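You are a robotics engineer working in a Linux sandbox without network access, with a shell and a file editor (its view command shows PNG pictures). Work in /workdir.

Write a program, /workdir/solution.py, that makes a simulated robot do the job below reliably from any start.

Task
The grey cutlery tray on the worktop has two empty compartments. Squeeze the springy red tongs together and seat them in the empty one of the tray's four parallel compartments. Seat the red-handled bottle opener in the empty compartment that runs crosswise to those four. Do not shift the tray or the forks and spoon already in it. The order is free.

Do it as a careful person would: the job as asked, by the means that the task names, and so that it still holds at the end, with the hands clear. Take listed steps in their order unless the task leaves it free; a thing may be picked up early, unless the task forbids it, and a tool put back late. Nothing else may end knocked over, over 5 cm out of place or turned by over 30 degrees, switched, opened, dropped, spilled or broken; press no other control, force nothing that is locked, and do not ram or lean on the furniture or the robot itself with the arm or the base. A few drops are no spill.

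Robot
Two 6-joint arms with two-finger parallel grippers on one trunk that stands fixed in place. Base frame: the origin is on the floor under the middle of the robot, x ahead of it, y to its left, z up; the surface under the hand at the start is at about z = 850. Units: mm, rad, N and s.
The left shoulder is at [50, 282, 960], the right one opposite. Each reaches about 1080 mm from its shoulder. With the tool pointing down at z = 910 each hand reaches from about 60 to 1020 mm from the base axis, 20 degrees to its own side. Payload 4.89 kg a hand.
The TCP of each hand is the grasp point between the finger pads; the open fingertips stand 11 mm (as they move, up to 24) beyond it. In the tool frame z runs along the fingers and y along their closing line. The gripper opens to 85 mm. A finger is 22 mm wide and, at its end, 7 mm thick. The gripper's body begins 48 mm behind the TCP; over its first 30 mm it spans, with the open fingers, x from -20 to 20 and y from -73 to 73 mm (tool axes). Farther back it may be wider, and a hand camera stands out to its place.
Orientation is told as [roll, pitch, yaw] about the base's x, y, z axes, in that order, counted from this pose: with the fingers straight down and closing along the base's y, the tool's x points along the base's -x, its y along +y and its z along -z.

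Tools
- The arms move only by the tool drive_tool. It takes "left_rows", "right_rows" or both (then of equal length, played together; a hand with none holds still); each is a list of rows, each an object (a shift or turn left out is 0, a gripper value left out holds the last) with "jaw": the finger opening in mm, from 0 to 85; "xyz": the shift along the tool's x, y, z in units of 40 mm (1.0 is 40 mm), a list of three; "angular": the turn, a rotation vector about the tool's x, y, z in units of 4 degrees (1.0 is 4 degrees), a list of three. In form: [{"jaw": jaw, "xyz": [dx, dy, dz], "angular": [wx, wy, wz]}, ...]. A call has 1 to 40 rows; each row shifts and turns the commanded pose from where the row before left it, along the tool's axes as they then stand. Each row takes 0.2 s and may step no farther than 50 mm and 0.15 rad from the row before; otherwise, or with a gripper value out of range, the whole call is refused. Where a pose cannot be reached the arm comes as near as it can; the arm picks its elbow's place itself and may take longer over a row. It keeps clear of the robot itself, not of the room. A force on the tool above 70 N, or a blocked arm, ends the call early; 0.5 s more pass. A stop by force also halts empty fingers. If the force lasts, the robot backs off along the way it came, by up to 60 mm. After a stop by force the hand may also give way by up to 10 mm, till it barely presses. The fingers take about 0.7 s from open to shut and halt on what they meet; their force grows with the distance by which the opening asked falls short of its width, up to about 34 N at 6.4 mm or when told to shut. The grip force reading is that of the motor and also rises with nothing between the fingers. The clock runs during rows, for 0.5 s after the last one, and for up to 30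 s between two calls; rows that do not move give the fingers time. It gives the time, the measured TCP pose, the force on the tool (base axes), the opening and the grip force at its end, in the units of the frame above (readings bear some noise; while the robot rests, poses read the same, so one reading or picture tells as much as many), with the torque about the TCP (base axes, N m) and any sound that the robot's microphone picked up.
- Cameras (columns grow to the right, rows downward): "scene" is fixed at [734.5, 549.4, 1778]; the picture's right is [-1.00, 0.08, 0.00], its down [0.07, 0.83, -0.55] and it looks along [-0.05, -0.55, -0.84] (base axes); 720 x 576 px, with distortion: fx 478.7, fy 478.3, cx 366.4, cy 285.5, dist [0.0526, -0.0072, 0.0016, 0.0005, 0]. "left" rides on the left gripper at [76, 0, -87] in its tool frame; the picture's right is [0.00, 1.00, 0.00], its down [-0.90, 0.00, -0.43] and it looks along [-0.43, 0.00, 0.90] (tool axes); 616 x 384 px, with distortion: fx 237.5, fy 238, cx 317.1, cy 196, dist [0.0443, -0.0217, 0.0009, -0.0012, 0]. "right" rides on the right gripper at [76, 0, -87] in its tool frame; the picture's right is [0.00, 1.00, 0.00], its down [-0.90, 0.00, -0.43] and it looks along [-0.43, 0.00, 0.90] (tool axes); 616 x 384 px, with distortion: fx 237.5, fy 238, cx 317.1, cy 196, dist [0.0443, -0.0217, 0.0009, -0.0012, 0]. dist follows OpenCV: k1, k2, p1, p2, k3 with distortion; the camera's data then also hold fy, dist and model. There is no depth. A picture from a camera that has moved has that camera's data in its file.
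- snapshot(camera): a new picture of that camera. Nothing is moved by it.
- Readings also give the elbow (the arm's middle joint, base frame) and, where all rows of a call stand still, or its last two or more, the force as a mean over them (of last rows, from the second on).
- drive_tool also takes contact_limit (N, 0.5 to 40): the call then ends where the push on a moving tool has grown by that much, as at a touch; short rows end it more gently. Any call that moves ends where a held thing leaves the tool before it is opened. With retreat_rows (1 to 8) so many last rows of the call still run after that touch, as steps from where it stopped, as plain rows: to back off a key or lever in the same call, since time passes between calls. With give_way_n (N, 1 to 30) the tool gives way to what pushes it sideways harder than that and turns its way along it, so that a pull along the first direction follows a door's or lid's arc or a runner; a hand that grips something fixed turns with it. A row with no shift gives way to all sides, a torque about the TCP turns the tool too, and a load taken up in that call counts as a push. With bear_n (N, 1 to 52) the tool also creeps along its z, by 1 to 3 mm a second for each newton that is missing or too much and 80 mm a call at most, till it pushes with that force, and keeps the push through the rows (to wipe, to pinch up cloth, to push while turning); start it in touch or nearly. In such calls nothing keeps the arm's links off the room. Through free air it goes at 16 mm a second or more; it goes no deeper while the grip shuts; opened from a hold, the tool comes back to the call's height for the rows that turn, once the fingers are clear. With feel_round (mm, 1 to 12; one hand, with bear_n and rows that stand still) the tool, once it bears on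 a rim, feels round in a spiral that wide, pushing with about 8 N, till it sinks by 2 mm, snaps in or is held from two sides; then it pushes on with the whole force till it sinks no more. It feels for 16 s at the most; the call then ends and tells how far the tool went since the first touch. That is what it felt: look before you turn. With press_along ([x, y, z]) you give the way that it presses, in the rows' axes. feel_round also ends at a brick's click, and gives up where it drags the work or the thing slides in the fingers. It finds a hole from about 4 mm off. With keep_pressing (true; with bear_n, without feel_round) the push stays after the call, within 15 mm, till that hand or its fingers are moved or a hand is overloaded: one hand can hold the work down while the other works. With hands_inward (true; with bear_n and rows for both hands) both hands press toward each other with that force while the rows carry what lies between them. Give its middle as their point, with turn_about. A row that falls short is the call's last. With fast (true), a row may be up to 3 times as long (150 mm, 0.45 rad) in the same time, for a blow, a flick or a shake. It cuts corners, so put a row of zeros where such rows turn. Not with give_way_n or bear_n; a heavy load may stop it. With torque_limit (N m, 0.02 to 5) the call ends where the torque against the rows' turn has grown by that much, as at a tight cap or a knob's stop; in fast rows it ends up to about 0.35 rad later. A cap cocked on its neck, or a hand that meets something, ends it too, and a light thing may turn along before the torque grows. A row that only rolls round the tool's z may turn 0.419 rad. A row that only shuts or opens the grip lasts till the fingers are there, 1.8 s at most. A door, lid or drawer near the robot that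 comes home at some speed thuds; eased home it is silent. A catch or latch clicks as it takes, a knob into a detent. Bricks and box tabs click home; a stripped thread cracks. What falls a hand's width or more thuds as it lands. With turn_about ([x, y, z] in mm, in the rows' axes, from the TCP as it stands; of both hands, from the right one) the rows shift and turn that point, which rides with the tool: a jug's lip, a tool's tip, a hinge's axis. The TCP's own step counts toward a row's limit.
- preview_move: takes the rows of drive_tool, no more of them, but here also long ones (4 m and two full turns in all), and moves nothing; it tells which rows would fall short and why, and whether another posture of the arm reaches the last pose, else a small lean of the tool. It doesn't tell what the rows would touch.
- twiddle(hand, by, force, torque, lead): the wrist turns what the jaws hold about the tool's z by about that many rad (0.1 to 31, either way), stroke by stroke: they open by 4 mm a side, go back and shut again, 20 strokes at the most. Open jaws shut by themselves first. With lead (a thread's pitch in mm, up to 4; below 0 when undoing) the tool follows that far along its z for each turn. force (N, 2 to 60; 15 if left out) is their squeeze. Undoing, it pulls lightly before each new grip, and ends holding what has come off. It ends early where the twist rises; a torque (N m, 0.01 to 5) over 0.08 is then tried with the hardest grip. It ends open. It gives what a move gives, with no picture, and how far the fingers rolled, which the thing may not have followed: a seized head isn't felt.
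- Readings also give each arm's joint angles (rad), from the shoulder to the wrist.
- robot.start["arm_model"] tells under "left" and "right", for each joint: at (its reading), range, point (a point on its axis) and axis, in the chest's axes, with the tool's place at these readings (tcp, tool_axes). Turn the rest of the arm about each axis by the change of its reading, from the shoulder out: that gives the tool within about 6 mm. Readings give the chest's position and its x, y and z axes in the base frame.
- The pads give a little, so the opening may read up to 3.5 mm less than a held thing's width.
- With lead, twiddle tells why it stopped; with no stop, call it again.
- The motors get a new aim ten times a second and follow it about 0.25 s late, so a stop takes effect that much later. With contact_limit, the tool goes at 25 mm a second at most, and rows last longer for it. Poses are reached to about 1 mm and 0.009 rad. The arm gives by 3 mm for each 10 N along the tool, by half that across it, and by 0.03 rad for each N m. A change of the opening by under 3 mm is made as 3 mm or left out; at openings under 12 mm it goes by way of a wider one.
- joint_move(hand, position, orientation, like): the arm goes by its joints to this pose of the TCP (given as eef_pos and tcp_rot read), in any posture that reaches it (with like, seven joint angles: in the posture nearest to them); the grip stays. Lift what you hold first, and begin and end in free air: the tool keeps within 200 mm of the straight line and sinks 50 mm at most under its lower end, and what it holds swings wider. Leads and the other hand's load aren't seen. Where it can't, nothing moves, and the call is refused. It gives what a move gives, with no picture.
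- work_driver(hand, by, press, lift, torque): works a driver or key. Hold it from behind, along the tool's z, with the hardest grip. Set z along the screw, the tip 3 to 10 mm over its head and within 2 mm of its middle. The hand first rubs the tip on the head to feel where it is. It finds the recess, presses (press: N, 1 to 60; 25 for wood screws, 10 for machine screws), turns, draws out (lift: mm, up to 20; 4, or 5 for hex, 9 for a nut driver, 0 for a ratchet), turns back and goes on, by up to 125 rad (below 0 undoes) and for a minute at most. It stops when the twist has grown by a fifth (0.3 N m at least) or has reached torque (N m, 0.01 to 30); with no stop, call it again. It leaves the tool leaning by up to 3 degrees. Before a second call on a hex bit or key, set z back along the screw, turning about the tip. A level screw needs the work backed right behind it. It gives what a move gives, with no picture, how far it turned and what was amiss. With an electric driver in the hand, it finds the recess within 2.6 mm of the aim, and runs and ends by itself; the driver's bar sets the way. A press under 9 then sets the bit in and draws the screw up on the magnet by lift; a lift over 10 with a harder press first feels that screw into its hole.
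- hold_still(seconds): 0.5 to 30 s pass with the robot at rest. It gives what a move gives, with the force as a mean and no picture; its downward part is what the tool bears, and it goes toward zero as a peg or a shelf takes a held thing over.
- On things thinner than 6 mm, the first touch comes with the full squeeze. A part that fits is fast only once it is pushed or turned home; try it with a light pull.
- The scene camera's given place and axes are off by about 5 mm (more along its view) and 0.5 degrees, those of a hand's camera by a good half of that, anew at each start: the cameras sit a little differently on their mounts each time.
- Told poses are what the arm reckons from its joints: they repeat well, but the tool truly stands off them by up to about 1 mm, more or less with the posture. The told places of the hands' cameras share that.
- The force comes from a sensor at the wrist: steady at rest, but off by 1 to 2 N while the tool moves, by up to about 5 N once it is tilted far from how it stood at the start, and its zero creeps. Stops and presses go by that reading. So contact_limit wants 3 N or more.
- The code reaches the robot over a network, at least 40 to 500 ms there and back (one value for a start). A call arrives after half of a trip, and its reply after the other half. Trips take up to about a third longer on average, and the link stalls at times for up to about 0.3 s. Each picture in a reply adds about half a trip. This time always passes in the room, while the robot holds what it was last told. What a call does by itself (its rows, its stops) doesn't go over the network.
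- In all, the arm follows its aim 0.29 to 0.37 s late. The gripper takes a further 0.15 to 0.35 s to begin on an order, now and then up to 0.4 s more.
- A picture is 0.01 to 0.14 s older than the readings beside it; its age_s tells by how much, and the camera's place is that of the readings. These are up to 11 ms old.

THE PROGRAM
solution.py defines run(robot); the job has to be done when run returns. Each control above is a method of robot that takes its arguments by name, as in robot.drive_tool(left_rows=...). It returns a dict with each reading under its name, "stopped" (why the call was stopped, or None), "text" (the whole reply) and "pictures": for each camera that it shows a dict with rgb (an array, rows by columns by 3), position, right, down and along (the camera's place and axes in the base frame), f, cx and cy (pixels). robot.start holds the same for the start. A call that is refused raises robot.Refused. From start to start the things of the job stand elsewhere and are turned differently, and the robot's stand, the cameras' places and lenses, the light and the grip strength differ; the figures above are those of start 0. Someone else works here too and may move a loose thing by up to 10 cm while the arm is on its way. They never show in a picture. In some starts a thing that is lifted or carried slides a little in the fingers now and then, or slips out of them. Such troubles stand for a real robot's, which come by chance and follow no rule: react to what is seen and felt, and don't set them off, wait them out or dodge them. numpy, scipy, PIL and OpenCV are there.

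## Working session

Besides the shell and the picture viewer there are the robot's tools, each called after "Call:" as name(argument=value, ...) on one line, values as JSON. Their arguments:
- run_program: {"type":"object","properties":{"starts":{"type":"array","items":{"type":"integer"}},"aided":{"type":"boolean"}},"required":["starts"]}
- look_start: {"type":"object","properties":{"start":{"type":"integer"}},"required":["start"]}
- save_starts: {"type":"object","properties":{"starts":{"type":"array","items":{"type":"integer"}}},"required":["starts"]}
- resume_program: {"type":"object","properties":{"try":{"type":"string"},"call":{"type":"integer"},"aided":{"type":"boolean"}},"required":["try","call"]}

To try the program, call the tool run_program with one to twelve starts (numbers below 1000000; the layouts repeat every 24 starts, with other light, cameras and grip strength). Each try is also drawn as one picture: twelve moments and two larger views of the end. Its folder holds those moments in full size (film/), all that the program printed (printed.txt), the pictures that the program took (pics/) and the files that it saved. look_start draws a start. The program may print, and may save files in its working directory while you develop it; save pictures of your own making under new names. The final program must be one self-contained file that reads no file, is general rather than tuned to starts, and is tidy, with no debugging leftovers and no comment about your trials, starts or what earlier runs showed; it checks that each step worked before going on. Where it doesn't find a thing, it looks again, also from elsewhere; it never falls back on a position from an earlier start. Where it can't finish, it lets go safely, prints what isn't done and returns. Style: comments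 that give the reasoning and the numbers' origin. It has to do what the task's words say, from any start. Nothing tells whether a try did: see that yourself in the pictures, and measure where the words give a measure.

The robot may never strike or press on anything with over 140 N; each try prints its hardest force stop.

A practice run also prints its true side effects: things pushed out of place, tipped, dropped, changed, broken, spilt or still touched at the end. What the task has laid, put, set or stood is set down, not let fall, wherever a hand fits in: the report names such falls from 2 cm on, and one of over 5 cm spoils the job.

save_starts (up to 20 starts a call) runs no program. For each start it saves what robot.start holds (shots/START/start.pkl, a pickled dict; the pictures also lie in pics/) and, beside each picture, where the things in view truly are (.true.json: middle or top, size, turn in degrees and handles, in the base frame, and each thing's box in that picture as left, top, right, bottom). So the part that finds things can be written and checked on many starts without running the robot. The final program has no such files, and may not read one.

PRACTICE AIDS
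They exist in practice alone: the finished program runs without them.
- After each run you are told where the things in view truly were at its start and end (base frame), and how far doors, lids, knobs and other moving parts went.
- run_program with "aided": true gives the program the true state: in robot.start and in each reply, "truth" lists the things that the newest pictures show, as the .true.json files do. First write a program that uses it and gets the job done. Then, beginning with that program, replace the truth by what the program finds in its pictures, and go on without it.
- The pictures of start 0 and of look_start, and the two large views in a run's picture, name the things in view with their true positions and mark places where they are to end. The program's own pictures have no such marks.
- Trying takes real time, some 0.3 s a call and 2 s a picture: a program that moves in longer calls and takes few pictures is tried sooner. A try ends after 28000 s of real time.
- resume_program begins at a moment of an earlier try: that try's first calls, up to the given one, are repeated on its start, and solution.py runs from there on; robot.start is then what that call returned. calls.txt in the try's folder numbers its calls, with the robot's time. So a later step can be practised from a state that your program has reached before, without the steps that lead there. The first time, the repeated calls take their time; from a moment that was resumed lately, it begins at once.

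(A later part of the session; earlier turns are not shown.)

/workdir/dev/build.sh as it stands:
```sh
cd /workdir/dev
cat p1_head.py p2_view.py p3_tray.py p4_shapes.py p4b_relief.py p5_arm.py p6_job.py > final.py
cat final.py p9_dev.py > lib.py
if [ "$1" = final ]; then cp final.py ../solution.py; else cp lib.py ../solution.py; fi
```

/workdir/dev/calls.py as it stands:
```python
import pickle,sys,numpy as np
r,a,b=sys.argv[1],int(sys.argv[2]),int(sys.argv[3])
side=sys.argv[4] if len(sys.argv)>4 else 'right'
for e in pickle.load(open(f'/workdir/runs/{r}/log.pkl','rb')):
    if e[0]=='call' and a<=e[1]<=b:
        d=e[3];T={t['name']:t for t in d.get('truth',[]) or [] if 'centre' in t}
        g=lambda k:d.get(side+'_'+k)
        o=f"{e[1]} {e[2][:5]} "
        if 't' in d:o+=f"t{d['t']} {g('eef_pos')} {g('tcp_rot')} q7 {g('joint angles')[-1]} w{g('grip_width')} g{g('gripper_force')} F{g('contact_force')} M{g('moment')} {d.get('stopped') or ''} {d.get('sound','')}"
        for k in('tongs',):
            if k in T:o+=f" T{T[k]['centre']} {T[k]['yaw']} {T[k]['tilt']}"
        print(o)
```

Call:
resume_program(try="018_start5", call=25, aided=true)

```text
start 5: the program ran to its end; ended at 101 s after 10 calls; force stops 0; side effects: none; picture: runs/019_start5/film.png
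truly, at the start (base frame, mm): tongs middle [545.0, -383.0, 865.0], turned -84.0 degrees; cutlery tray top [606.0, 60.0, 854.0], turned 85.0 degrees; bottle opener middle [548.0, 397.0, 862.0], turned -124.0 degrees; cutlery tray top [427.0, -27.0, 854.0], turned 85.0 degrees; fork middle [579.0, -129.0, 865.0], turned 175.0 degrees; fork middle [598.0, -159.0, 865.0], turned 175.0 degrees; fork middle [575.0, -88.0, 865.0], turned 175.0 degrees; fork middle [613.0, -64.0, 865.0], turned 175.0 degrees; cutlery tray middle [564.0, -39.0, 875.0], turned 85.0 degrees; spoon middle [612.0, -10.0, 863.0], turned 177.0 degrees; tumbler middle [715.0, -340.0, 896.0], turned -90.0 degrees; cereal bowl middle [760.0, 270.0, 884.0], turned -90.0 degrees; toaster cancel button middle [825.0, -340.0, 888.0], slid to -0.0 (shut 0.0, open 2.0); sponge middle [730.0, 430.0, 866.0]; toaster browning dial middle [821.0, -400.0, 888.0], turned to 100.0 degrees (shut 0.0, open 250.0)
truly, at the end (base frame, mm): tongs middle [608.0, 48.0, 871.0], turned 174.0 degrees; cutlery tray top [607.0, 60.0, 854.0], turned 85.0 degrees; bottle opener middle [548.0, 397.0, 862.0], turned -124.0 degrees; cutlery tray top [428.0, -26.0, 854.0], turned 85.0 degrees; spoon middle [613.0, -10.0, 863.0], turned 177.0 degrees; cutlery tray middle [565.0, -39.0, 875.0], turned 85.0 degrees; fork middle [614.0, -63.0, 865.0], turned 175.0 degrees; fork middle [576.0, -88.0, 865.0], turned 175.0 degrees; fork middle [580.0, -128.0, 865.0], turned 175.0 degrees; fork middle [599.0, -158.0, 865.0], turned 175.0 degrees; cereal bowl middle [760.0, 270.0, 884.0], turned -90.0 degrees; dish brush middle [885.0, 290.0, 870.0], turned -87.0 degrees; teaspoon middle [975.0, 220.0, 857.0], turned -86.0 degrees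; sponge middle [730.0, 430.0, 866.0]; top left drawer middle [642.0, 328.0, 689.0], slid to 0.0 (shut 0.0, open 400.0); teapot middle [1040.0, -10.0, 909.0], turned -82.0 degrees
truly, parts that move: toaster cancel button slides from 0 (shut) to 2 (open) mm: -0 at the start, -0 to -0 on the way, -0 at the end; toaster browning dial turns from 0 (shut) to 250 (open) degrees: 100 at the start, 100 to 100 on the way, 100 at the end; top left drawer slides from 0 (shut) to 400 (open) mm: 0 at the start, 0 to 0 on the way, 0 at the end
dict_keys(['stopped', 'text', 't', 'left_eef_pos', 'left_tcp_rot', 'left_contact_force', 'left_mean force', 'left_moment', 'left_grip_width', 'left_gripper_force', 'left_joint angles', 'left_elbow', 'right_eef_pos', 'right_tcp_rot', 'right_contact_force', 'right_mean force', 'right_moment', 'right_grip_width', 'right_gripper_force', 'right_joint angles', 'right_elbow', "right joints allow a turn about the tool's z of", 'chest position', 'chest axes', 'truth', 'pictures', 'arm_model'])
```

```bash
cd /workdir; cat runs/019_start5/notes.txt | cut -c1-200; python dev/calls.py 019_start5 1 12 right | cut -c1-250
```

```text
1 t68 tray [564.2 -39.1] 84.99 0.81
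2 t68 held 0.00 20.00 0.96 T[644.0, 50.0, 1047.0] -21.0 23
4 t75 held -2.50 28.00 0.96 T[612.0, 61.0, 980.0] 159.0 28
6 t90 stop 9 [634.8 52.7 887.4] stopped in row 28 (right hand): the forc [-0.9 1.1 2.0]
6 t90 lowered dz 1.11 [564.2 -39.1] 84.99
8 t94 stop 3 [636.9 57.0 889.6] stopped in row 5 (right hand): the force [-0.5 0.5 -0.7]
9 t96 jaw 36 37.30 2.50 [-0.6 0.5 -0.7]
1 snaps  T[644.0, 50.0, 1047.0] -21.0 23
2 snaps  T[644.0, 50.0, 1047.0] -21.0 23
3 drive t74.7 [639.0, 51.8, 1013.7] [0.002, 0.304, -0.227] q7 0.646 w12.7 g45.0 F[-0.9, 0.6, -0.7] M[-0.09, -0.19, 0.01]   T[612.0, 60.0, 980.0] 159.0 28
4 snaps  T[612.0, 61.0, 980.0] 159.0 28
5 drive t83.6 [636.6, 52.5, 949.3] [0.003, 0.314, -0.226] q7 0.644 w12.7 g44.8 F[1.7, 0.2, 3.7] M[-0.01, 0.17, 0.05]   T[609.0, 62.0, 918.0] 159.0 22
6 drive t89.9 [634.8, 52.7, 887.4] [0.002, 0.312, -0.227] q7 0.646 w12.7 g44.6 F[-0.9, 1.1, 2.0] M[-0.15, -0.18, 0.03] stopped in row 28 (right hand): the force on the tool changed by as much as was asked; the commanded pose now lies on the row's lin
7 drive t92.8 [637.1, 56.5, 890.9] [-0.006, 0.3, -0.094] q7 0.534 w12.7 g45.0 F[-2.1, -0.3, -0.5] M[-0.09, -0.08, -0.11]   T[608.0, 62.0, 872.0] 167.0 1
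8 drive t94.3 [636.9, 57.0, 889.6] [-0.003, 0.298, -0.091] q7 0.532 w12.7 g45.6 F[-0.5, 0.5, -0.7] M[-0.07, -0.12, -0.01] stopped in row 5 (right hand): the force on the tool changed by as much as was asked; the commanded pose now lies on the row's l
9 drive t96.2 [636.9, 57.0, 889.3] [-0.003, 0.298, -0.091] q7 0.532 w37.3 g2.5 F[-0.6, 0.5, -0.7] M[-0.07, -0.13, 0.03]   T[606.0, 48.0, 871.0] 174.0 1
10 drive t100.8 [662.0, 54.5, 942.9] [-0.003, 0.298, -0.091] q7 0.515 w36.5 g0.0 F[-0.5, 1.0, 0.3] M[-0.13, -0.09, 0.01]   T[608.0, 48.0, 871.0] 174.0 1
```

View /workdir/runs/019_start5/film.png

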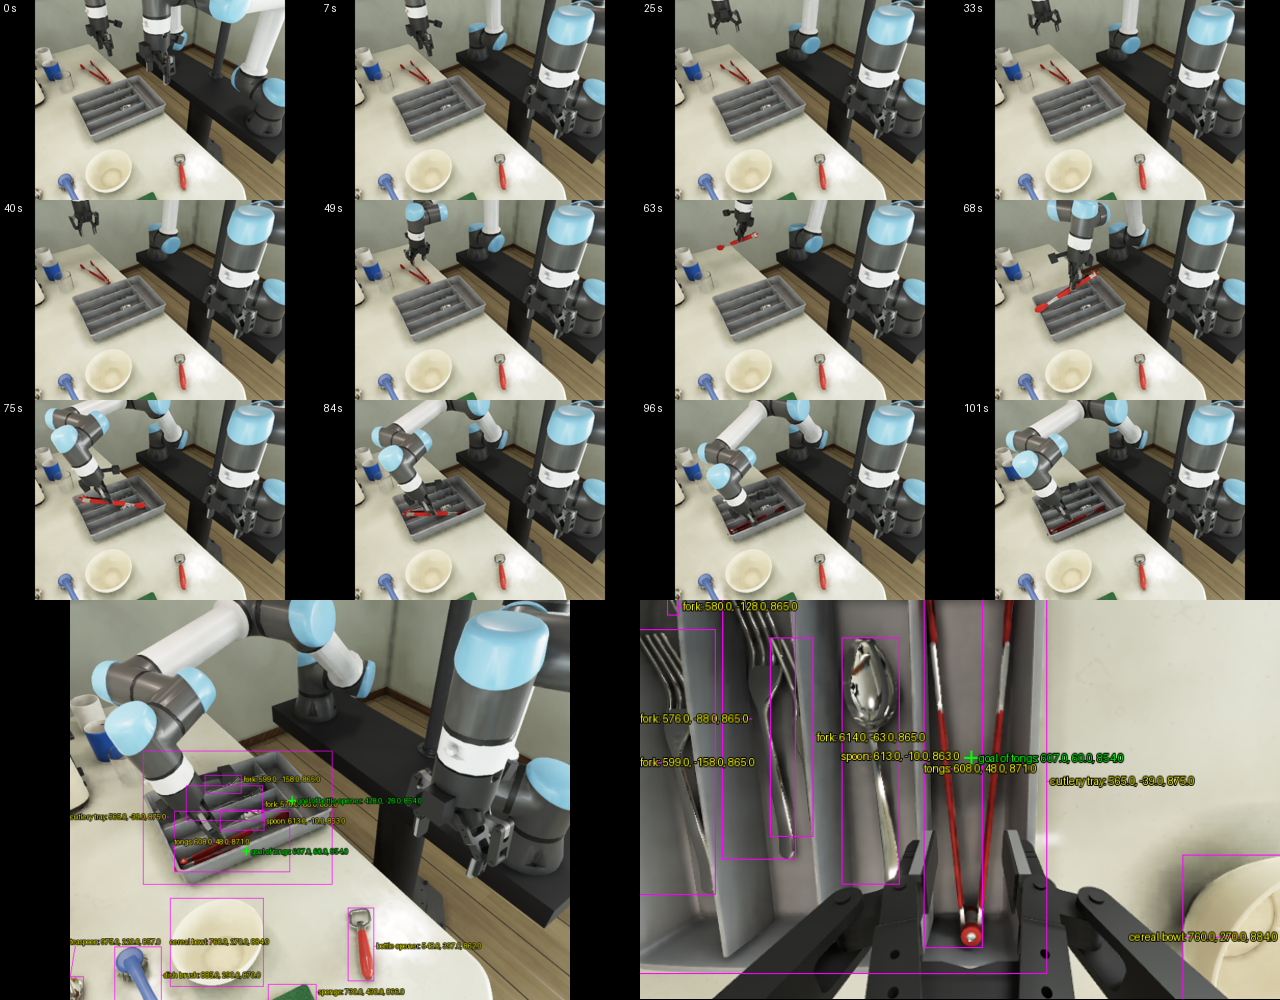

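```bash
cd /workdir/dev; sh build.sh
```

```text
(no output)
```

Call:
run_program(starts=[27,28,31,32,33,36,37,38,39,40,41,42], aided=true)

```text
start 27: the program ran to its end; ended at 230 s after 87 calls; force stops 0; side effects: none; picture: runs/020_start27/film.png
truly, at the start (base frame, mm): tongs middle [525.0, -363.0, 865.0], turned -16.0 degrees; cutlery tray top [613.0, 112.0, 854.0], turned 99.0 degrees; bottle opener middle [456.0, 419.0, 862.0], turned -71.0 degrees; cutlery tray top [460.0, -15.0, 854.0], turned 99.0 degrees; fork middle [632.0, -78.0, 865.0], turned -171.0 degrees; fork middle [658.0, -102.0, 865.0], turned -171.0 degrees; fork middle [618.0, -39.0, 865.0], turned -171.0 degrees; sponge middle [730.0, 430.0, 866.0]; cutlery tray middle [596.0, 6.0, 875.0], turned 99.0 degrees; cereal bowl middle [760.0, 270.0, 884.0], turned -90.0 degrees; fork middle [649.0, -6.0, 865.0], turned -171.0 degrees; spoon middle [635.0, 45.0, 863.0], turned -169.0 degrees; tumbler middle [715.0, -340.0, 896.0], turned -90.0 degrees; sink plug middle [860.0, 480.0, 863.0], turned -90.0 degrees; dish brush middle [885.0, 290.0, 870.0], turned -87.0 degrees; slice of bread middle [709.0, 660.0, 863.0]
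truly, at the end (base frame, mm): tongs middle [612.0, 120.0, 869.0], turned 6.0 degrees; cutlery tray top [613.0, 111.0, 854.0], turned 99.0 degrees; bottle opener middle [460.0, -15.0, 866.0], turned -81.0 degrees; cutlery tray top [460.0, -16.0, 854.0], turned 99.0 degrees; mug middle [725.0, -510.0, 897.0], turned -110.0 degrees; sponge middle [730.0, 430.0, 866.0]; tumbler middle [715.0, -340.0, 896.0], turned -90.0 degrees; slice of bread middle [709.0, 660.0, 863.0]; side plate middle [710.0, 660.0, 860.0], turned -90.0 degrees; mug middle [730.0, -690.0, 897.0], turned -75.0 degrees; toaster browning dial middle [821.0, -400.0, 888.0], turned to 100.0 degrees (shut 0.0, open 250.0); cereal bowl middle [760.0, 270.0, 884.0], turned -90.0 degrees; toaster cancel button middle [825.0, -340.0, 888.0], slid to -0.0 (shut 0.0, open 2.0)
truly, parts that move: toaster browning dial turns from 0 (shut) to 250 (open) degrees: 100 at the start, 100 to 100 on the way, 100 at the end; toaster cancel button slides from 0 (shut) to 2 (open) mm: -0 at the start, -0 to -0 on the way, -0 at the end; top left drawer slides from 0 (shut) to 400 (open) mm: 0 at the start, 0 to 0 on the way, 0 at the end
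tongs: seated
bottle opener: seated

start 28: the program ran to its end; ended at 336 s after 126 calls; force stops 0; side effects: none; picture: runs/020_start28/film.png
truly, at the start (base frame, mm): tongs middle [566.0, -392.0, 865.0], turned -55.0 degrees; cutlery tray top [738.0, -79.0, 854.0], turned -8.0 degrees; bottle opener middle [639.0, 488.0, 862.0], turned -7.0 degrees; cutlery tray top [662.0, 105.0, 854.0], turned -8.0 degrees; tumbler middle [765.0, -290.0, 896.0], turned -90.0 degrees; fork middle [615.0, -79.0, 865.0], turned 82.0 degrees; fork middle [521.0, -59.0, 865.0], turned 82.0 degrees; cereal bowl middle [810.0, 320.0, 884.0], turned -90.0 degrees; fork middle [552.0, -41.0, 865.0], turned 82.0 degrees; cutlery tray middle [642.0, -31.0, 875.0], turned -8.0 degrees; spoon middle [668.0, -80.0, 863.0], turned 84.0 degrees; fork middle [592.0, -39.0, 865.0], turned 82.0 degrees; mug middle [775.0, -460.0, 897.0], turned -110.0 degrees; toaster cancel button middle [875.0, -290.0, 888.0], slid to -0.0 (shut 0.0, open 2.0); toaster browning dial middle [871.0, -350.0, 888.0], turned to 100.0 degrees (shut 0.0, open 250.0)
truly, at the end (base frame, mm): tongs middle [748.0, -80.0, 869.0], turned -101.0 degrees; cutlery tray top [738.0, -79.0, 854.0], turned -8.0 degrees; bottle opener middle [668.0, 107.0, 866.0], turned 172.0 degrees; cutlery tray top [662.0, 106.0, 854.0], turned -8.0 degrees; mug middle [775.0, -460.0, 897.0], turned -110.0 degrees; sponge middle [780.0, 480.0, 866.0]; mug middle [780.0, -640.0, 897.0], turned -75.0 degrees; tumbler middle [765.0, -290.0, 896.0], turned -90.0 degrees; cereal bowl middle [810.0, 320.0, 884.0], turned -90.0 degrees; slice of bread middle [759.0, 710.0, 863.0]
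truly, parts that move: toaster cancel button slides from 0 (shut) to 2 (open) mm: -0 at the start, -0 to -0 on the way, -0 at the end; toaster browning dial turns from 0 (shut) to 250 (open) degrees: 100 at the start, 100 to 100 on the way, 100 at the end; top right drawer slides from 0 (shut) to 400 (open) mm: 0 at the start, 0 to 0 on the way, 0 at the end; toaster lever slides from 0 (shut) to 76 (open) mm: -0 at the start, -0 to -0 on the way, -0 at the end
Looking again: the right arm was stopped: stopped in row 6 (right hand): the held thing left the tool; the commanded pose is now the measured one.
Looking again: the bottle opener no longer lay where seen.
tongs: seated
bottle opener: seated

start 31: the program ran to its end; ended at 283 s after 107 calls; force stops 0; side effects: none; picture: runs/020_start31/film.png
truly, at the start (base frame, mm): tongs middle [537.0, -334.0, 865.0], turned 98.0 degrees; cutlery tray top [665.0, -141.0, 854.0], turned -90.0 degrees; bottle opener middle [458.0, 384.0, 862.0], turned -72.0 degrees; cutlery tray top [836.0, -39.0, 854.0], turned -90.0 degrees; tumbler middle [715.0, -340.0, 896.0], turned -90.0 degrees; fork middle [653.0, 77.0, 865.0], turned 0.0 degrees; fork middle [675.0, 49.0, 865.0], turned 0.0 degrees; mug middle [725.0, -510.0, 897.0], turned -110.0 degrees; cereal bowl middle [760.0, 270.0, 884.0], turned -90.0 degrees; toaster cancel button middle [825.0, -340.0, 888.0], slid to -0.0 (shut 0.0, open 2.0); spoon middle [653.0, -72.0, 863.0], turned 2.0 degrees; fork middle [647.0, -19.0, 865.0], turned 0.0 degrees; fork middle [683.0, 9.0, 865.0], turned 0.0 degrees; toaster browning dial middle [822.0, -400.0, 888.0], turned to 100.0 degrees (shut 0.0, open 250.0); cutlery tray middle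 [698.0, -39.0, 875.0], turned -90.0 degrees; sponge middle [730.0, 430.0, 866.0]
truly, at the end (base frame, mm): tongs middle [665.0, -148.0, 869.0], turned 177.0 degrees; cutlery tray top [666.0, -140.0, 854.0], turned -90.0 degrees; bottle opener middle [836.0, -9.0, 866.0], turned -90.0 degrees; cutlery tray top [837.0, -38.0, 854.0], turned -90.0 degrees; mug middle [725.0, -510.0, 897.0], turned -110.0 degrees; sponge middle [730.0, 430.0, 866.0]; tumbler middle [715.0, -340.0, 896.0], turned -90.0 degrees; mug middle [730.0, -690.0, 897.0], turned -75.0 degrees; toaster browning dial middle [822.0, -400.0, 888.0], turned to 100.0 degrees (shut 0.0, open 250.0); cereal bowl middle [760.0, 270.0, 884.0], turned -90.0 degrees; toaster cancel button middle [825.0, -340.0, 888.0], slid to -0.0 (shut 0.0, open 2.0)
truly, parts that move: toaster cancel button slides from 0 (shut) to 2 (open) mm: -0 at the start, -0 to -0 on the way, -0 at the end; toaster browning dial turns from 0 (shut) to 250 (open) degrees: 100 at the start, 100 to 100 on the way, 100 at the end; toaster lever slides from 0 (shut) to 76 (open) mm: -0 at the start, -0 to -0 on the way, -0 at the end; top left drawer slides from 0 (shut) to 400 (open) mm: 0 at the start, 0 to 0 on the way, 0 at the end; dial turns from 0 (shut) to 355 (open) degrees: 0 at the start, 0 to 0 on the way, 0 at the end
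Looking again: the tongs no longer lay where seen.
tongs: seated
bottle opener: seated

start 32: the program ran to its end; ended at 329 s after 129 calls; force stops 0; side effects: none; picture: runs/020_start32/film.png
truly, at the start (base frame, mm): tongs middle [526.0, -398.0, 865.0], turned -92.0 degrees; cutlery tray top [793.0, 43.0, 854.0], turned 98.0 degrees; bottle opener middle [507.0, 190.0, 862.0], turned 60.0 degrees; cutlery tray top [638.0, -83.0, 854.0], turned 98.0 degrees; tumbler middle [765.0, -340.0, 896.0], turned -90.0 degrees; fork middle [811.0, -147.0, 865.0], turned -172.0 degrees; fork middle [836.0, -171.0, 865.0], turned -172.0 degrees; fork middle [797.0, -108.0, 865.0], turned -172.0 degrees; toaster cancel button middle [875.0, -340.0, 888.0], slid to -0.0 (shut 0.0, open 2.0); cutlery tray middle [775.0, -63.0, 875.0], turned 98.0 degrees; mug middle [775.0, -510.0, 897.0], turned -110.0 degrees; fork middle [828.0, -75.0, 865.0], turned -172.0 degrees; toaster browning dial middle [871.0, -400.0, 888.0], turned to 100.0 degrees (shut 0.0, open 250.0); cereal bowl middle [810.0, 270.0, 884.0], turned -90.0 degrees; spoon middle [815.0, -24.0, 863.0], turned -170.0 degrees; toaster lever middle [981.0, -370.0, 976.0], slid to -0.0 (shut 0.0, open 76.0)
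truly, at the end (base frame, mm): tongs middle [793.0, 52.0, 869.0], turned 5.0 degrees; cutlery tray top [794.0, 43.0, 854.0], turned 98.0 degrees; bottle opener middle [641.0, -81.0, 866.0], turned 99.0 degrees; cutlery tray top [639.0, -83.0, 854.0], turned 98.0 degrees; mug middle [775.0, -510.0, 897.0], turned -110.0 degrees; tumbler middle [765.0, -340.0, 896.0], turned -90.0 degrees; mug middle [780.0, -690.0, 897.0], turned -75.0 degrees
truly, parts that move: toaster cancel button slides from 0 (shut) to 2 (open) mm: -0 at the start, -0 to -0 on the way, -0 at the end; toaster browning dial turns from 0 (shut) to 250 (open) degrees: 100 at the start, 100 to 100 on the way, 100 at the end; toaster lever slides from 0 (shut) to 76 (open) mm: -0 at the start, -0 to -0 on the way, -0 at the end; top right drawer slides from 0 (shut) to 400 (open) mm: 0 at the start, 0 to 0 on the way, 0 at the end; top left drawer slides from 0 (shut) to 400 (open) mm: 0 at the start, 0 to 0 on the way, 0 at the end
Looking again: the right arm was stopped: stopped in row 7 (right hand): the held thing left the tool; the commanded pose is now the measured one.
Looking again: the bottle opener no longer lay where seen.
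tongs: seated
bottle opener: seated

start 33: the program ran to its end; ended at 225 s after 86 calls; force stops 0; side effects: none; picture: runs/020_start33/film.png
truly, at the start (base frame, mm): tongs middle [490.0, -371.0, 865.0], turned 47.0 degrees; cutlery tray top [627.0, -72.0, 854.0], turned -90.0 degrees; bottle opener middle [484.0, 263.0, 862.0], turned -160.0 degrees; cutlery tray top [798.0, 30.0, 854.0], turned -90.0 degrees; fork middle [615.0, 146.0, 865.0], turned 0.0 degrees; fork middle [637.0, 118.0, 865.0], turned 0.0 degrees; fork middle [609.0, 50.0, 865.0], turned 0.0 degrees; tumbler middle [665.0, -290.0, 896.0], turned -90.0 degrees; fork middle [645.0, 78.0, 865.0], turned 0.0 degrees; cutlery tray middle [660.0, 30.0, 875.0], turned -90.0 degrees; spoon middle [615.0, -3.0, 863.0], turned 2.0 degrees; mug middle [675.0, -460.0, 897.0], turned -110.0 degrees; cereal bowl middle [710.0, 320.0, 884.0], turned -90.0 degrees; toaster cancel button middle [775.0, -290.0, 888.0], slid to -0.0 (shut 0.0, open 2.0); toaster browning dial middle [771.0, -350.0, 888.0], turned to 100.0 degrees (shut 0.0, open 250.0); toaster lever middle [881.0, -320.0, 976.0], slid to -0.0 (shut 0.0, open 76.0)
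truly, at the end (base frame, mm): tongs middle [628.0, -83.0, 869.0], turned 177.0 degrees; cutlery tray top [627.0, -72.0, 854.0], turned -90.0 degrees; bottle opener middle [797.0, 29.0, 866.0], turned -89.0 degrees; cutlery tray top [798.0, 30.0, 854.0], turned -90.0 degrees; mug middle [675.0, -460.0, 897.0], turned -110.0 degrees; sponge middle [680.0, 480.0, 866.0]; mug middle [680.0, -640.0, 897.0], turned -75.0 degrees; tumbler middle [665.0, -290.0, 896.0], turned -90.0 degrees; cereal bowl middle [710.0, 320.0, 884.0], turned -90.0 degrees; toaster browning dial middle [771.0, -350.0, 888.0], turned to 100.0 degrees (shut 0.0, open 250.0); slice of bread middle [659.0, 710.0, 863.0]; side plate middle [660.0, 710.0, 860.0], turned -90.0 degrees; toaster cancel button middle [775.0, -290.0, 888.0], slid to -0.0 (shut 0.0, open 2.0); sink plug middle [810.0, 530.0, 863.0], turned -90.0 degrees; kettle switch middle [813.0, -628.0, 888.0], turned to 0.0 degrees (shut 0.0, open 14.0); fork middle [615.0, 146.0, 865.0], turned 0.0 degrees
truly, parts that move: toaster cancel button slides from 0 (shut) to 2 (open) mm: -0 at the start, -0 to -0 on the way, -0 at the end; toaster browning dial turns from 0 (shut) to 250 (open) degrees: 100 at the start, 100 to 100 on the way, 100 at the end; toaster lever slides from 0 (shut) to 76 (open) mm: -0 at the start, -0 to -0 on the way, -0 at the end; kettle switch turns from 0 (shut) to 14 (open) degrees: 0 at the start, 0 to 0 on the way, 0 at the end; dial turns from 0 (shut) to 355 (open) degrees: 0 at the start, 0 to 0 on the way, 0 at the end; spray bottle trigger turns from 0 (shut) to 20 (open) degrees: -0 at the start, -0 to -0 on the way, -0 at the end
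tongs: seated
bottle opener: seated

start 36: the program ran to its end; ended at 335 s after 130 calls; force stops 0; side effects: none; picture: runs/020_start36/film.png
truly, at the start (base frame, mm): tongs middle [463.0, -437.0, 865.0], turned -113.0 degrees; cutlery tray top [737.0, -108.0, 854.0], turned 8.0 degrees; bottle opener middle [520.0, 226.0, 862.0], turned -37.0 degrees; cutlery tray top [612.0, 48.0, 854.0], turned 8.0 degrees; fork middle [522.0, -149.0, 865.0], turned 98.0 degrees; fork middle [547.0, -124.0, 865.0], turned 98.0 degrees; fork middle [618.0, -142.0, 865.0], turned 98.0 degrees; fork middle [585.0, -110.0, 865.0], turned 98.0 degrees; cereal bowl middle [760.0, 220.0, 884.0], turned -90.0 degrees; cutlery tray middle [631.0, -89.0, 875.0], turned 8.0 degrees; spoon middle [670.0, -129.0, 863.0], turned 100.0 degrees; tumbler middle [715.0, -390.0, 896.0], turned -90.0 degrees; sponge middle [730.0, 380.0, 866.0]; dish brush middle [885.0, 240.0, 870.0], turned -87.0 degrees; toaster cancel button middle [825.0, -390.0, 888.0], slid to -0.0 (shut 0.0, open 2.0); mug middle [725.0, -560.0, 897.0], turned -110.0 degrees
truly, at the end (base frame, mm): tongs middle [746.0, -106.0, 869.0], turned -85.0 degrees; cutlery tray top [736.0, -108.0, 854.0], turned 8.0 degrees; bottle opener middle [610.0, 49.0, 866.0], turned -172.0 degrees; cutlery tray top [612.0, 48.0, 854.0], turned 8.0 degrees; tumbler middle [715.0, -390.0, 896.0], turned -90.0 degrees; mug middle [725.0, -560.0, 897.0], turned -110.0 degrees; sponge middle [730.0, 380.0, 866.0]; slice of bread middle [709.0, 610.0, 863.0]; side plate middle [710.0, 610.0, 860.0], turned -90.0 degrees; toaster browning dial middle [821.0, -450.0, 888.0], turned to 100.0 degrees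 (shut 0.0, open 250.0); toaster cancel button middle [825.0, -390.0, 888.0], slid to -0.0 (shut 0.0, open 2.0); mug middle [730.0, -740.0, 897.0], turned -75.0 degrees; fork middle [522.0, -149.0, 865.0], turned 98.0 degrees; cereal bowl middle [760.0, 220.0, 884.0], turned -90.0 degrees
truly, parts that move: toaster cancel button slides from 0 (shut) to 2 (open) mm: -0 at the start, -0 to -0 on the way, -0 at the end; toaster lever slides from 0 (shut) to 76 (open) mm: -0 at the start, -0 to -0 on the way, -0 at the end; toaster browning dial turns from 0 (shut) to 250 (open) degrees: 100 at the start, 100 to 100 on the way, 100 at the end
Looking again: the left arm was stopped: stopped in row 18 (left hand): the held thing left the tool; the commanded pose is now the measured one.
Looking again: the left arm was stopped: stopped in row 6 (left hand): the held thing left the tool; the commanded pose is now the measured one.
tongs: seated
bottle opener: seated

start 37: the program ran to its end; ended at 362 s after 122 calls; force stops 0; side effects: none; picture: runs/020_start37/film.png
truly, at the start (base frame, mm): tongs middle [514.0, -355.0, 865.0], turned 150.0 degrees; cutlery tray top [550.0, -194.0, 854.0], turned -88.0 degrees; bottle opener middle [574.0, 288.0, 862.0], turned 10.0 degrees; cutlery tray top [717.0, -85.0, 854.0], turned -88.0 degrees; fork middle [529.0, 23.0, 865.0], turned 2.0 degrees; fork middle [552.0, -4.0, 865.0], turned 2.0 degrees; fork middle [562.0, -44.0, 865.0], turned 2.0 degrees; fork middle [527.0, -73.0, 865.0], turned 2.0 degrees; cutlery tray middle [579.0, -91.0, 875.0], turned -88.0 degrees; tumbler middle [715.0, -390.0, 896.0], turned -90.0 degrees; spoon middle [535.0, -126.0, 863.0], turned 4.0 degrees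; cereal bowl middle [760.0, 220.0, 884.0], turned -90.0 degrees; toaster cancel button middle [825.0, -390.0, 888.0], slid to -0.0 (shut 0.0, open 2.0); mug middle [725.0, -560.0, 897.0], turned -110.0 degrees; toaster browning dial middle [821.0, -450.0, 888.0], turned to 100.0 degrees (shut 0.0, open 250.0); toaster lever middle [931.0, -420.0, 976.0], slid to -0.0 (shut 0.0, open 76.0)
truly, at the end (base frame, mm): tongs middle [551.0, -204.0, 869.0], turned 179.0 degrees; cutlery tray top [550.0, -194.0, 854.0], turned -88.0 degrees; bottle opener middle [715.0, -88.0, 866.0], turned 93.0 degrees; cutlery tray top [717.0, -85.0, 854.0], turned -88.0 degrees; tumbler middle [715.0, -390.0, 896.0], turned -90.0 degrees; mug middle [725.0, -560.0, 897.0], turned -110.0 degrees; sponge middle [730.0, 380.0, 866.0]; slice of bread middle [709.0, 610.0, 863.0]; side plate middle [710.0, 610.0, 860.0], turned -90.0 degrees; toaster browning dial middle [821.0, -450.0, 888.0], turned to 100.0 degrees (shut 0.0, open 250.0); toaster cancel button middle [825.0, -390.0, 888.0], slid to -0.0 (shut 0.0, open 2.0); mug middle [730.0, -740.0, 897.0], turned -75.0 degrees; spoon middle [535.0, -126.0, 863.0], turned 4.0 degrees; cereal bowl middle [760.0, 220.0, 884.0], turned -90.0 degrees
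truly, parts that move: toaster cancel button slides from 0 (shut) to 2 (open) mm: -0 at the start, -0 to -0 on the way, -0 at the end; toaster browning dial turns from 0 (shut) to 250 (open) degrees: 100 at the start, 100 to 100 on the way, 100 at the end; toaster lever slides from 0 (shut) to 76 (open) mm: -0 at the start, -0 to -0 on the way, -0 at the end; top left drawer slides from 0 (shut) to 400 (open) mm: 0 at the start, 0 to 0 on the way, 0 at the end; top right drawer slides from 0 (shut) to 400 (open) mm: 0 at the start, 0 to 0 on the way, 0 at the end
Looking again: something was in the way to the tongs.
Looking again: the left arm was stopped: stopped in row 23 (left hand): the held thing left the tool; the commanded pose is now the measured one.
tongs: seated
bottle opener: seated

start 38: the program ran to its end; ended at 278 s after 106 calls; force stops 0; side effects: none; picture: runs/020_start38/film.png
truly, at the start (base frame, mm): tongs middle [608.0, -295.0, 865.0], turned -77.0 degrees; cutlery tray top [727.0, -72.0, 854.0], turned -90.0 degrees; bottle opener middle [532.0, 364.0, 862.0], turned -180.0 degrees; cutlery tray top [898.0, 30.0, 854.0], turned -90.0 degrees; tumbler middle [765.0, -290.0, 896.0], turned -90.0 degrees; mug middle [775.0, -460.0, 897.0], turned -110.0 degrees; fork middle [715.0, 146.0, 865.0], turned 0.0 degrees; toaster browning dial middle [871.0, -350.0, 888.0], turned to 100.0 degrees (shut 0.0, open 250.0); toaster cancel button middle [875.0, -290.0, 888.0], slid to -0.0 (shut 0.0, open 2.0); fork middle [737.0, 118.0, 865.0], turned 0.0 degrees; cereal bowl middle [810.0, 320.0, 884.0], turned -90.0 degrees; fork middle [709.0, 50.0, 865.0], turned 0.0 degrees; fork middle [745.0, 78.0, 865.0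], turned 0.0 degrees; toaster lever middle [981.0, -320.0, 976.0], slid to -0.0 (shut 0.0, open 76.0); cutlery tray middle [760.0, 30.0, 875.0], turned -90.0 degrees; sponge middle [780.0, 480.0, 866.0]
truly, at the end (base frame, mm): tongs middle [726.0, -60.0, 869.0], turned -1.0 degrees; cutlery tray top [728.0, -72.0, 854.0], turned -90.0 degrees; bottle opener middle [899.0, 91.0, 866.0], turned -90.0 degrees; cutlery tray top [899.0, 30.0, 854.0], turned -90.0 degrees; mug middle [775.0, -460.0, 897.0], turned -110.0 degrees; sponge middle [780.0, 480.0, 866.0]; mug middle [780.0, -640.0, 897.0], turned -75.0 degrees; tumbler middle [765.0, -290.0, 896.0], turned -90.0 degrees; cereal bowl middle [810.0, 320.0, 884.0], turned -90.0 degrees
truly, parts that move: toaster browning dial turns from 0 (shut) to 250 (open) degrees: 100 at the start, 100 to 100 on the way, 100 at the end; toaster cancel button slides from 0 (shut) to 2 (open) mm: -0 at the start, -0 to -0 on the way, -0 at the end; toaster lever slides from 0 (shut) to 76 (open) mm: -0 at the start, -0 to -0 on the way, -0 at the end; top right drawer slides from 0 (shut) to 400 (open) mm: 0 at the start, 0 to 0 on the way, 0 at the end; top left drawer slides from 0 (shut) to 400 (open) mm: 0 at the start, 0 to 0 on the way, 0 at the end; spray bottle trigger turns from 0 (shut) to 20 (open) degrees: -0 at the start, -0 to -0 on the way, -0 at the end
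Looking again: the bottle opener no longer lay where seen.
tongs: seated
bottle opener: seated

start 39: the program ran to its end; ended at 220 s after 86 calls; force stops 0; side effects: none; picture: runs/020_start39/film.png
truly, at the start (base frame, mm): tongs middle [594.0, -315.0, 865.0], turned -99.0 degrees; cutlery tray top [677.0, -122.0, 854.0], turned -90.0 degrees; bottle opener middle [560.0, 363.0, 862.0], turned 170.0 degrees; cutlery tray top [848.0, -20.0, 854.0], turned -90.0 degrees; tumbler middle [715.0, -340.0, 896.0], turned -90.0 degrees; spoon middle [665.0, -53.0, 863.0], turned 2.0 degrees; fork middle [665.0, 96.0, 865.0], turned 0.0 degrees; cereal bowl middle [760.0, 270.0, 884.0], turned -90.0 degrees; cutlery tray middle [710.0, -20.0, 875.0], turned -90.0 degrees; fork middle [659.0, 0.0, 865.0], turned 0.0 degrees; fork middle [687.0, 68.0, 865.0], turned 0.0 degrees; toaster cancel button middle [825.0, -340.0, 888.0], slid to -0.0 (shut 0.0, open 2.0); fork middle [695.0, 28.0, 865.0], turned 0.0 degrees; sponge middle [730.0, 430.0, 866.0]; mug middle [725.0, -510.0, 897.0], turned -110.0 degrees; toaster browning dial middle [821.0, -400.0, 888.0], turned to 100.0 degrees (shut 0.0, open 250.0)
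truly, at the end (base frame, mm): tongs middle [676.0, -130.0, 869.0], turned 177.0 degrees; cutlery tray top [677.0, -121.0, 854.0], turned -90.0 degrees; bottle opener middle [847.0, 10.0, 866.0], turned -89.0 degrees; cutlery tray top [848.0, -19.0, 854.0], turned -90.0 degrees; mug middle [725.0, -510.0, 897.0], turned -110.0 degrees; sponge middle [730.0, 430.0, 866.0]; tumbler middle [715.0, -340.0, 896.0], turned -90.0 degrees; side plate middle [710.0, 660.0, 860.0], turned -90.0 degrees; toaster browning dial middle [821.0, -400.0, 888.0], turned to 100.0 degrees (shut 0.0, open 250.0); cereal bowl middle [760.0, 270.0, 884.0], turned -90.0 degrees; toaster cancel button middle [825.0, -340.0, 888.0], slid to -0.0 (shut 0.0, open 2.0)
truly, parts that move: toaster cancel button slides from 0 (shut) to 2 (open) mm: -0 at the start, -0 to -0 on the way, -0 at the end; toaster browning dial turns from 0 (shut) to 250 (open) degrees: 100 at the start, 100 to 100 on the way, 100 at the end; toaster lever slides from 0 (shut) to 76 (open) mm: -0 at the start, -0 to -0 on the way, -0 at the end; top right drawer slides from 0 (shut) to 400 (open) mm: 0 at the start, 0 to 0 on the way, 0 at the end; dial turns from 0 (shut) to 355 (open) degrees: 0 at the start, 0 to 0 on the way, 0 at the end; top left drawer slides from 0 (shut) to 400 (open) mm: 0 at the start, 0 to 0 on the way, 0 at the end
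tongs: seated
bottle opener: seated

start 40: the program ran to its end; ended at 658 s after 226 calls; force stops 0; side effects: none; picture: runs/020_start40/film.png
truly, at the start (base frame, mm): tongs middle [615.0, -236.0, 865.0], turned 0.0 degrees; cutlery tray top [677.0, -122.0, 854.0], turned -90.0 degrees; bottle opener middle [562.0, 213.0, 862.0], turned 161.0 degrees; cutlery tray top [848.0, -20.0, 854.0], turned -90.0 degrees; cereal bowl middle [760.0, 270.0, 884.0], turned -90.0 degrees; sponge middle [730.0, 430.0, 866.0]; fork middle [665.0, 96.0, 865.0], turned 0.0 degrees; tumbler middle [715.0, -340.0, 896.0], turned -90.0 degrees; fork middle [687.0, 68.0, 865.0], turned 0.0 degrees; dish brush middle [885.0, 290.0, 870.0], turned -87.0 degrees; fork middle [695.0, 28.0, 865.0], turned 0.0 degrees; fork middle [659.0, 0.0, 865.0], turned 0.0 degrees; mug middle [725.0, -510.0, 897.0], turned -110.0 degrees; cutlery tray middle [710.0, -20.0, 875.0], turned -90.0 degrees; spoon middle [665.0, -53.0, 863.0], turned 2.0 degrees; sink plug middle [860.0, 480.0, 863.0], turned -90.0 degrees
truly, at the end (base frame, mm): tongs middle [666.0, -109.0, 869.0], turned -3.0 degrees; cutlery tray top [667.0, -121.0, 854.0], turned -91.0 degrees; bottle opener middle [840.0, 10.0, 866.0], turned -91.0 degrees; cutlery tray top [840.0, -23.0, 854.0], turned -91.0 degrees; mug middle [725.0, -510.0, 897.0], turned -110.0 degrees; sponge middle [730.0, 430.0, 866.0]; tumbler middle [715.0, -340.0, 896.0], turned -90.0 degrees; slice of bread middle [709.0, 660.0, 863.0]; side plate middle [710.0, 660.0, 860.0], turned -90.0 degrees; mug middle [730.0, -690.0, 897.0], turned -75.0 degrees; cereal bowl middle [760.0, 270.0, 884.0], turned -90.0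 degrees; toaster browning dial middle [821.0, -400.0, 888.0], turned to 100.0 degrees (shut 0.0, open 250.0); toaster cancel button middle [825.0, -340.0, 888.0], slid to -0.0 (shut 0.0, open 2.0)
truly, parts that move: toaster browning dial turns from 0 (shut) to 250 (open) degrees: 100 at the start, 100 to 100 on the way, 100 at the end; toaster cancel button slides from 0 (shut) to 2 (open) mm: -0 at the start, -0 to -0 on the way, -0 at the end; toaster lever slides from 0 (shut) to 76 (open) mm: -0 at the start, -0 to -0 on the way, -0 at the end; dial turns from 0 (shut) to 355 (open) degrees: 0 at the start, 0 to 0 on the way, 0 at the end; spray bottle trigger turns from 0 (shut) to 20 (open) degrees: -0 at the start, -0 to -0 on the way, -0 at the end
Looking again: something was in the way to the tongs.
Looking again: something was in the way to the tongs.
Looking again: something was in the way to the tongs.
Looking again: something was in the way to the tongs.
Looking again: something was in the way to the tongs.
Looking again: something was in the way to the tongs.
Looking again: something was in the way to the tongs.
Looking again: something was in the way to the tongs.
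Looking again: something was in the way to the tongs.
Looking again: the bottle opener no longer lay where seen.
tongs: seated
bottle opener: seated

start 41: the program ran to its end; ended at 298 s after 116 calls; force stops 0; side effects: none; picture: runs/020_start41/film.png
truly, at the start (base frame, mm): tongs middle [553.0, -311.0, 865.0], turned -58.0 degrees; cutlery tray top [727.0, -72.0, 854.0], turned -90.0 degrees; bottle opener middle [534.0, 376.0, 862.0], turned -62.0 degrees; cutlery tray top [898.0, 30.0, 854.0], turned -90.0 degrees; tumbler middle [765.0, -290.0, 896.0], turned -90.0 degrees; fork middle [715.0, 146.0, 865.0], turned 0.0 degrees; spoon middle [715.0, -3.0, 863.0], turned 2.0 degrees; mug middle [775.0, -460.0, 897.0], turned -110.0 degrees; fork middle [737.0, 118.0, 865.0], turned 0.0 degrees; fork middle [709.0, 50.0, 865.0], turned 0.0 degrees; toaster cancel button middle [875.0, -290.0, 888.0], slid to -0.0 (shut 0.0, open 2.0); fork middle [745.0, 78.0, 865.0], turned 0.0 degrees; cutlery tray middle [760.0, 30.0, 875.0], turned -90.0 degrees; cereal bowl middle [810.0, 320.0, 884.0], turned -90.0 degrees; toaster browning dial middle [871.0, -350.0, 888.0], turned to 100.0 degrees (shut 0.0, open 250.0)
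truly, at the end (base frame, mm): tongs middle [727.0, -60.0, 869.0], turned -1.0 degrees; cutlery tray top [729.0, -72.0, 854.0], turned -90.0 degrees; bottle opener middle [900.0, 84.0, 866.0], turned -90.0 degrees; cutlery tray top [900.0, 30.0, 854.0], turned -90.0 degrees; mug middle [775.0, -460.0, 897.0], turned -110.0 degrees; sponge middle [780.0, 480.0, 866.0]; mug middle [780.0, -640.0, 897.0], turned -75.0 degrees; tumbler middle [765.0, -290.0, 896.0], turned -90.0 degrees; cereal bowl middle [810.0, 320.0, 884.0], turned -90.0 degrees; slice of bread middle [759.0, 710.0, 863.0]
truly, parts that move: toaster cancel button slides from 0 (shut) to 2 (open) mm: -0 at the start, -0 to -0 on the way, -0 at the end; toaster browning dial turns from 0 (shut) to 250 (open) degrees: 100 at the start, 100 to 100 on the way, 100 at the end; top right drawer slides from 0 (shut) to 400 (open) mm: 0 at the start, 0 to 0 on the way, 0 at the end; toaster lever slides from 0 (shut) to 76 (open) mm: -0 at the start, -0 to -0 on the way, -0 at the end; top left drawer slides from 0 (shut) to 400 (open) mm: 0 at the start, 0 to 0 on the way, 0 at the end
Looking again: the tongs no longer lay where seen.
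tongs: seated
bottle opener: seated

start 42: the program ran to its end; ended at 260 s after 88 calls; force stops 0; side effects: none; picture: runs/020_start42/film.png
truly, at the start (base frame, mm): tongs middle [461.0, -390.0, 865.0], turned 65.0 degrees; cutlery tray top [677.0, -172.0, 854.0], turned -90.0 degrees; bottle opener middle [538.0, 317.0, 862.0], turned 22.0 degrees; cutlery tray top [848.0, -70.0, 854.0], turned -90.0 degrees; tumbler middle [715.0, -390.0, 896.0], turned -90.0 degrees; mug middle [725.0, -560.0, 897.0], turned -110.0 degrees; toaster browning dial middle [822.0, -450.0, 888.0], turned to 100.0 degrees (shut 0.0, open 250.0); toaster cancel button middle [825.0, -390.0, 888.0], slid to -0.0 (shut 0.0, open 2.0); toaster lever middle [931.0, -420.0, 976.0], slid to -0.0 (shut 0.0, open 76.0); fork middle [665.0, 46.0, 865.0], turned 0.0 degrees; cereal bowl middle [760.0, 220.0, 884.0], turned -90.0 degrees; fork middle [687.0, 18.0, 865.0], turned 0.0 degrees; mug middle [730.0, -740.0, 897.0], turned -75.0 degrees; toaster middle [962.0, -420.0, 945.0], turned -90.0 degrees; fork middle [659.0, -50.0, 865.0], turned 0.0 degrees; fork middle [695.0, -22.0, 865.0], turned 0.0 degrees
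truly, at the end (base frame, mm): tongs middle [677.0, -179.0, 869.0], turned 177.0 degrees; cutlery tray top [677.0, -171.0, 854.0], turned -90.0 degrees; bottle opener middle [846.0, -38.0, 866.0], turned -90.0 degrees; cutlery tray top [848.0, -68.0, 854.0], turned -90.0 degrees; tumbler middle [715.0, -390.0, 896.0], turned -90.0 degrees; mug middle [725.0, -560.0, 897.0], turned -110.0 degrees; sponge middle [730.0, 380.0, 866.0]; slice of bread middle [709.0, 610.0, 863.0]; side plate middle [710.0, 610.0, 860.0], turned -90.0 degrees; toaster browning dial middle [822.0, -450.0, 888.0], turned to 100.0 degrees (shut 0.0, open 250.0); toaster cancel button middle [825.0, -390.0, 888.0], slid to -0.0 (shut 0.0, open 2.0); mug middle [730.0, -740.0, 897.0], turned -75.0 degrees; cereal bowl middle [760.0, 220.0, 884.0], turned -90.0 degrees
truly, parts that move: toaster browning dial turns from 0 (shut) to 250 (open) degrees: 100 at the start, 100 to 100 on the way, 100 at the end; toaster cancel button slides from 0 (shut) to 2 (open) mm: -0 at the start, -0 to -0 on the way, -0 at the end; toaster lever slides from 0 (shut) to 76 (open) mm: -0 at the start, -0 to -0 on the way, -0 at the end
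tongs: seated
bottle opener: seated
```

```bash
cd /workdir; cat runs/020_start40/notes.txt | cut -c1-200 | head -70
```

```text
8 t22 tray [710.0 -19.4] -90.06 0.99
8 t22 survey right [710.0 -19.4] -90.06 3 [0.6 2.0 2.6] [-0.110 0.318 0.094]
14 t36 sight ton [489.0 -249.6 865.0][0.000 0.000 -0.065] 0.98 T[615.0, -236.0, 865.0] 0.0 0
14 t36 plan right 98.00 [92.7 0.0 17.3][180.0 -17.2 0.0] 54 room 25.82 [102.0 -159.0 869.0][0.0 0.0 90.0]s-0.033
17 t49 confirm [-0.7 -0.6] 0.00
19 t56 confirm [-0.9 -0.3] 0.04
20 t60 jaw 0 12.90 36.60 [0.000 0.000 -0.100]
22 t62 held 0.25 21.00 0.99 T[614.0, -255.0, 991.0] -13.0 26
24 t66 held 0.25 21.00 0.99 T[651.0, -263.0, 1050.0] -26.0 26
26 t69 tray [710.1 -19.6] -89.96 0.98
27 t69 held -1.25 29.50 0.96 T[713.0, -128.0, 1046.0] -17.0 29
29 t72 held -1.25 29.00 0.95 T[674.0, -123.0, 1005.0] -17.0 29
31 t88 lowered dz -1.39 [710.1 -19.6] -89.96
33 t93 stop 3 [646.9 -120.8 885.3] stopped in row 6 (right hand): the force [0.400 -0.100 0.400]
34 t95 jaw 36 34.60 0.10 [-0.5 -2.2 2.3]
43 t118 sight ton [538.1 -118.1 876.7][-0.6 0.8 -1.3]s-0.022 0.97 T[665.0, -110.0, 870.0] -2.0 0
43 t118 plan right 47.00 [47.0 0.0 18.1][180.0 0.0 0.0] 43 room -1.52 None
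47 t136 confirm [0.4 -0.7] -0.01
48 t142 stop 5 [586.7 -120.2 910.2] stopped in row 24 (right hand): the forc [0.7 -0.2 -1.1]
49 t146 TROUBLE pick something was in the way to the tongs
57 t162 sight ton [538.2 -118.1 876.5][-0.3 0.5 -1.3]s-0.022 0.96 T[665.0, -110.0, 870.0] -2.0 0
57 t162 plan right 47.00 [52.3 -0.0 17.3][180.0 -17.2 180.0] 43 room -1.54 None
60 t175 confirm [0.263 0.104] -0.06
61 t181 stop 5 [597.8 -119.6 914.9] stopped in row 23 (right hand): the forc [-0.4 -0.7 1.6]
62 t184 TROUBLE pick something was in the way to the tongs
70 t201 sight ton [538.0 -118.2 876.0][-0.7 0.7 -1.3]s-0.022 0.97 T[665.0, -110.0, 869.0] -2.0 0
70 t201 plan right 47.00 [41.2 -2.8 18.5][-171.0 -17.0 -2.6] 43 room -1.87 None
73 t213 confirm [0.367 -0.296] 0.09
74 t218 stop 5 [571.6 -124.9 921.9] stopped in row 21 (right hand): the forc [-0.4 -0.2 1.3]
75 t222 TROUBLE pick something was in the way to the tongs
83 t239 sight ton [538.2 -118.3 875.5][-0.5 0.6 -1.3]s-0.022 0.97 T[665.0, -110.0, 869.0] -2.0 0
83 t239 plan right 64.00 [69.3 -0.0 17.3][180.0 -17.2 180.0] 47 room -3.16 None
86 t252 confirm [0.9 0.4] -0.05
87 t258 stop 5 [614.1 -119.5 914.6] stopped in row 23 (right hand): the forc [-0.3 0.2 1.9]
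88 t260 TROUBLE pick something was in the way to the tongs
96 t278 sight ton [538.2 -118.3 875.3][-0.6 0.5 -1.3]s-0.022 0.96 T[665.0, -110.0, 869.0] -2.0 0
96 t278 plan right 47.00 [41.7 0.0 17.3][180.0 -17.2 0.0] 43 room -2.35 None
99 t290 confirm [0.5 -0.4] -0.01
100 t296 stop 5 [574.6 -119.4 914.5] stopped in row 22 (right hand): the forc [0.200 -0.200 0.100]
101 t299 TROUBLE pick something was in the way to the tongs
109 t316 sight ton [538.0 -118.0 875.0][-0.7 0.4 -1.3]s-0.022 0.96 T[665.0, -109.0, 869.0] -2.0 0
109 t316 plan right 47.00 [47.0 -2.9 19.4][-171.4 0.0 0.0] 43 room -1.90 None
113 t334 confirm [0.358 -0.085] 0.01
114 t339 stop 5 [584.2 -124.8 921.0] stopped in row 21 (right hand): the forc [-0.4 -0.2 1.1]
115 t342 TROUBLE pick something was in the way to the tongs
123 t360 sight ton [538.2 -118.0 875.3][-0.5 0.5 -1.3]s-0.022 0.97 T[665.0, -109.0, 869.0] -2.0 0
123 t360 plan right 98.00 [103.3 -0.0 17.3][180.0 -17.2 180.0] 54 room -5.79 None
126 t372 confirm [1.8 0.1] -0.04
127 t377 stop 5 [653.6 -120.1 920.1] stopped in row 21 (right hand): the forc [-0.7 0.2 1.5]
128 t380 TROUBLE pick something was in the way to the tongs
136 t397 sight ton [538.2 -118.2 875.7][-0.7 0.4 -1.4]s-0.022 0.96 T[665.0, -109.0, 869.0] -2.0 0
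136 t397 plan right 81.00 [86.3 -0.0 17.3][180.0 -17.2 180.0] 51 room -4.55 None
139 t410 confirm [1.4 0.5] 0.00
140 t416 stop 5 [632.0 -119.8 915.8] stopped in row 22 (right hand): the forc [-0.2 -0.5 1.7]
141 t418 TROUBLE pick something was in the way to the tongs
149 t436 sight ton [538.3 -118.0 875.0][-0.4 0.4 -1.3]s-0.022 0.97 T[665.0, -109.0, 869.0] -2.0 0
149 t436 plan right 47.00 [52.3 -0.0 17.3][180.0 -17.2 180.0] 43 room -1.91 None
152 t448 confirm [0.418 -0.036] -0.06
153 t454 stop 5 [599.6 -118.4 915.1] stopped in row 22 (right hand): the forc [-0.6 -0.2 1.5]
154 t457 TROUBLE pick something was in the way to the tongs
162 t474 sight ton [538.2 -118.0 875.4][-0.4 0.4 -1.3]s-0.022 0.97 T[665.0, -109.0, 869.0] -2.0 0
170 t498 tray [701.3 -19.5] -91.32 0.96
170 t498 survey left [701.3 -19.5] -91.32 3 [-1.3 0.4 1.5] [0.254 0.044 0.003]
176 t512 sight bot [562.1 213.2 861.5][0.0 0.0 161.1] 0.99 T[562.0, 213.0, 862.0] 161.0 0
176 t512 plan left -10.00 [-10.0 0.0 16.4][180.0 0.0 0.0] 37 room 15.39 [-30.0 138.0 865.5][0.0 0.0 0.0]
179 t524 confirm [-1.8 0.2] -0.15
181 t531 TROUBLE confirm the bottle opener no longer lay where seen
190 t552 sight bot [566.7 262.3 861.5][0.0 0.0 171.6] 1.00 T[566.0, 262.0, 862.0] 172.0 0
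196 t565 sight bot [566.3 262.8 861.5][0.0 0.0 171.3] 1.00 T[566.0, 262.0, 862.0] 172.0 0
196 t565 plan left -10.00 [-10.0 0.0 16.4][180.0 0.0 0.0] 37 room 56.50 [-30.0 138.0 865.5][0.0 0.0 0.0]
```

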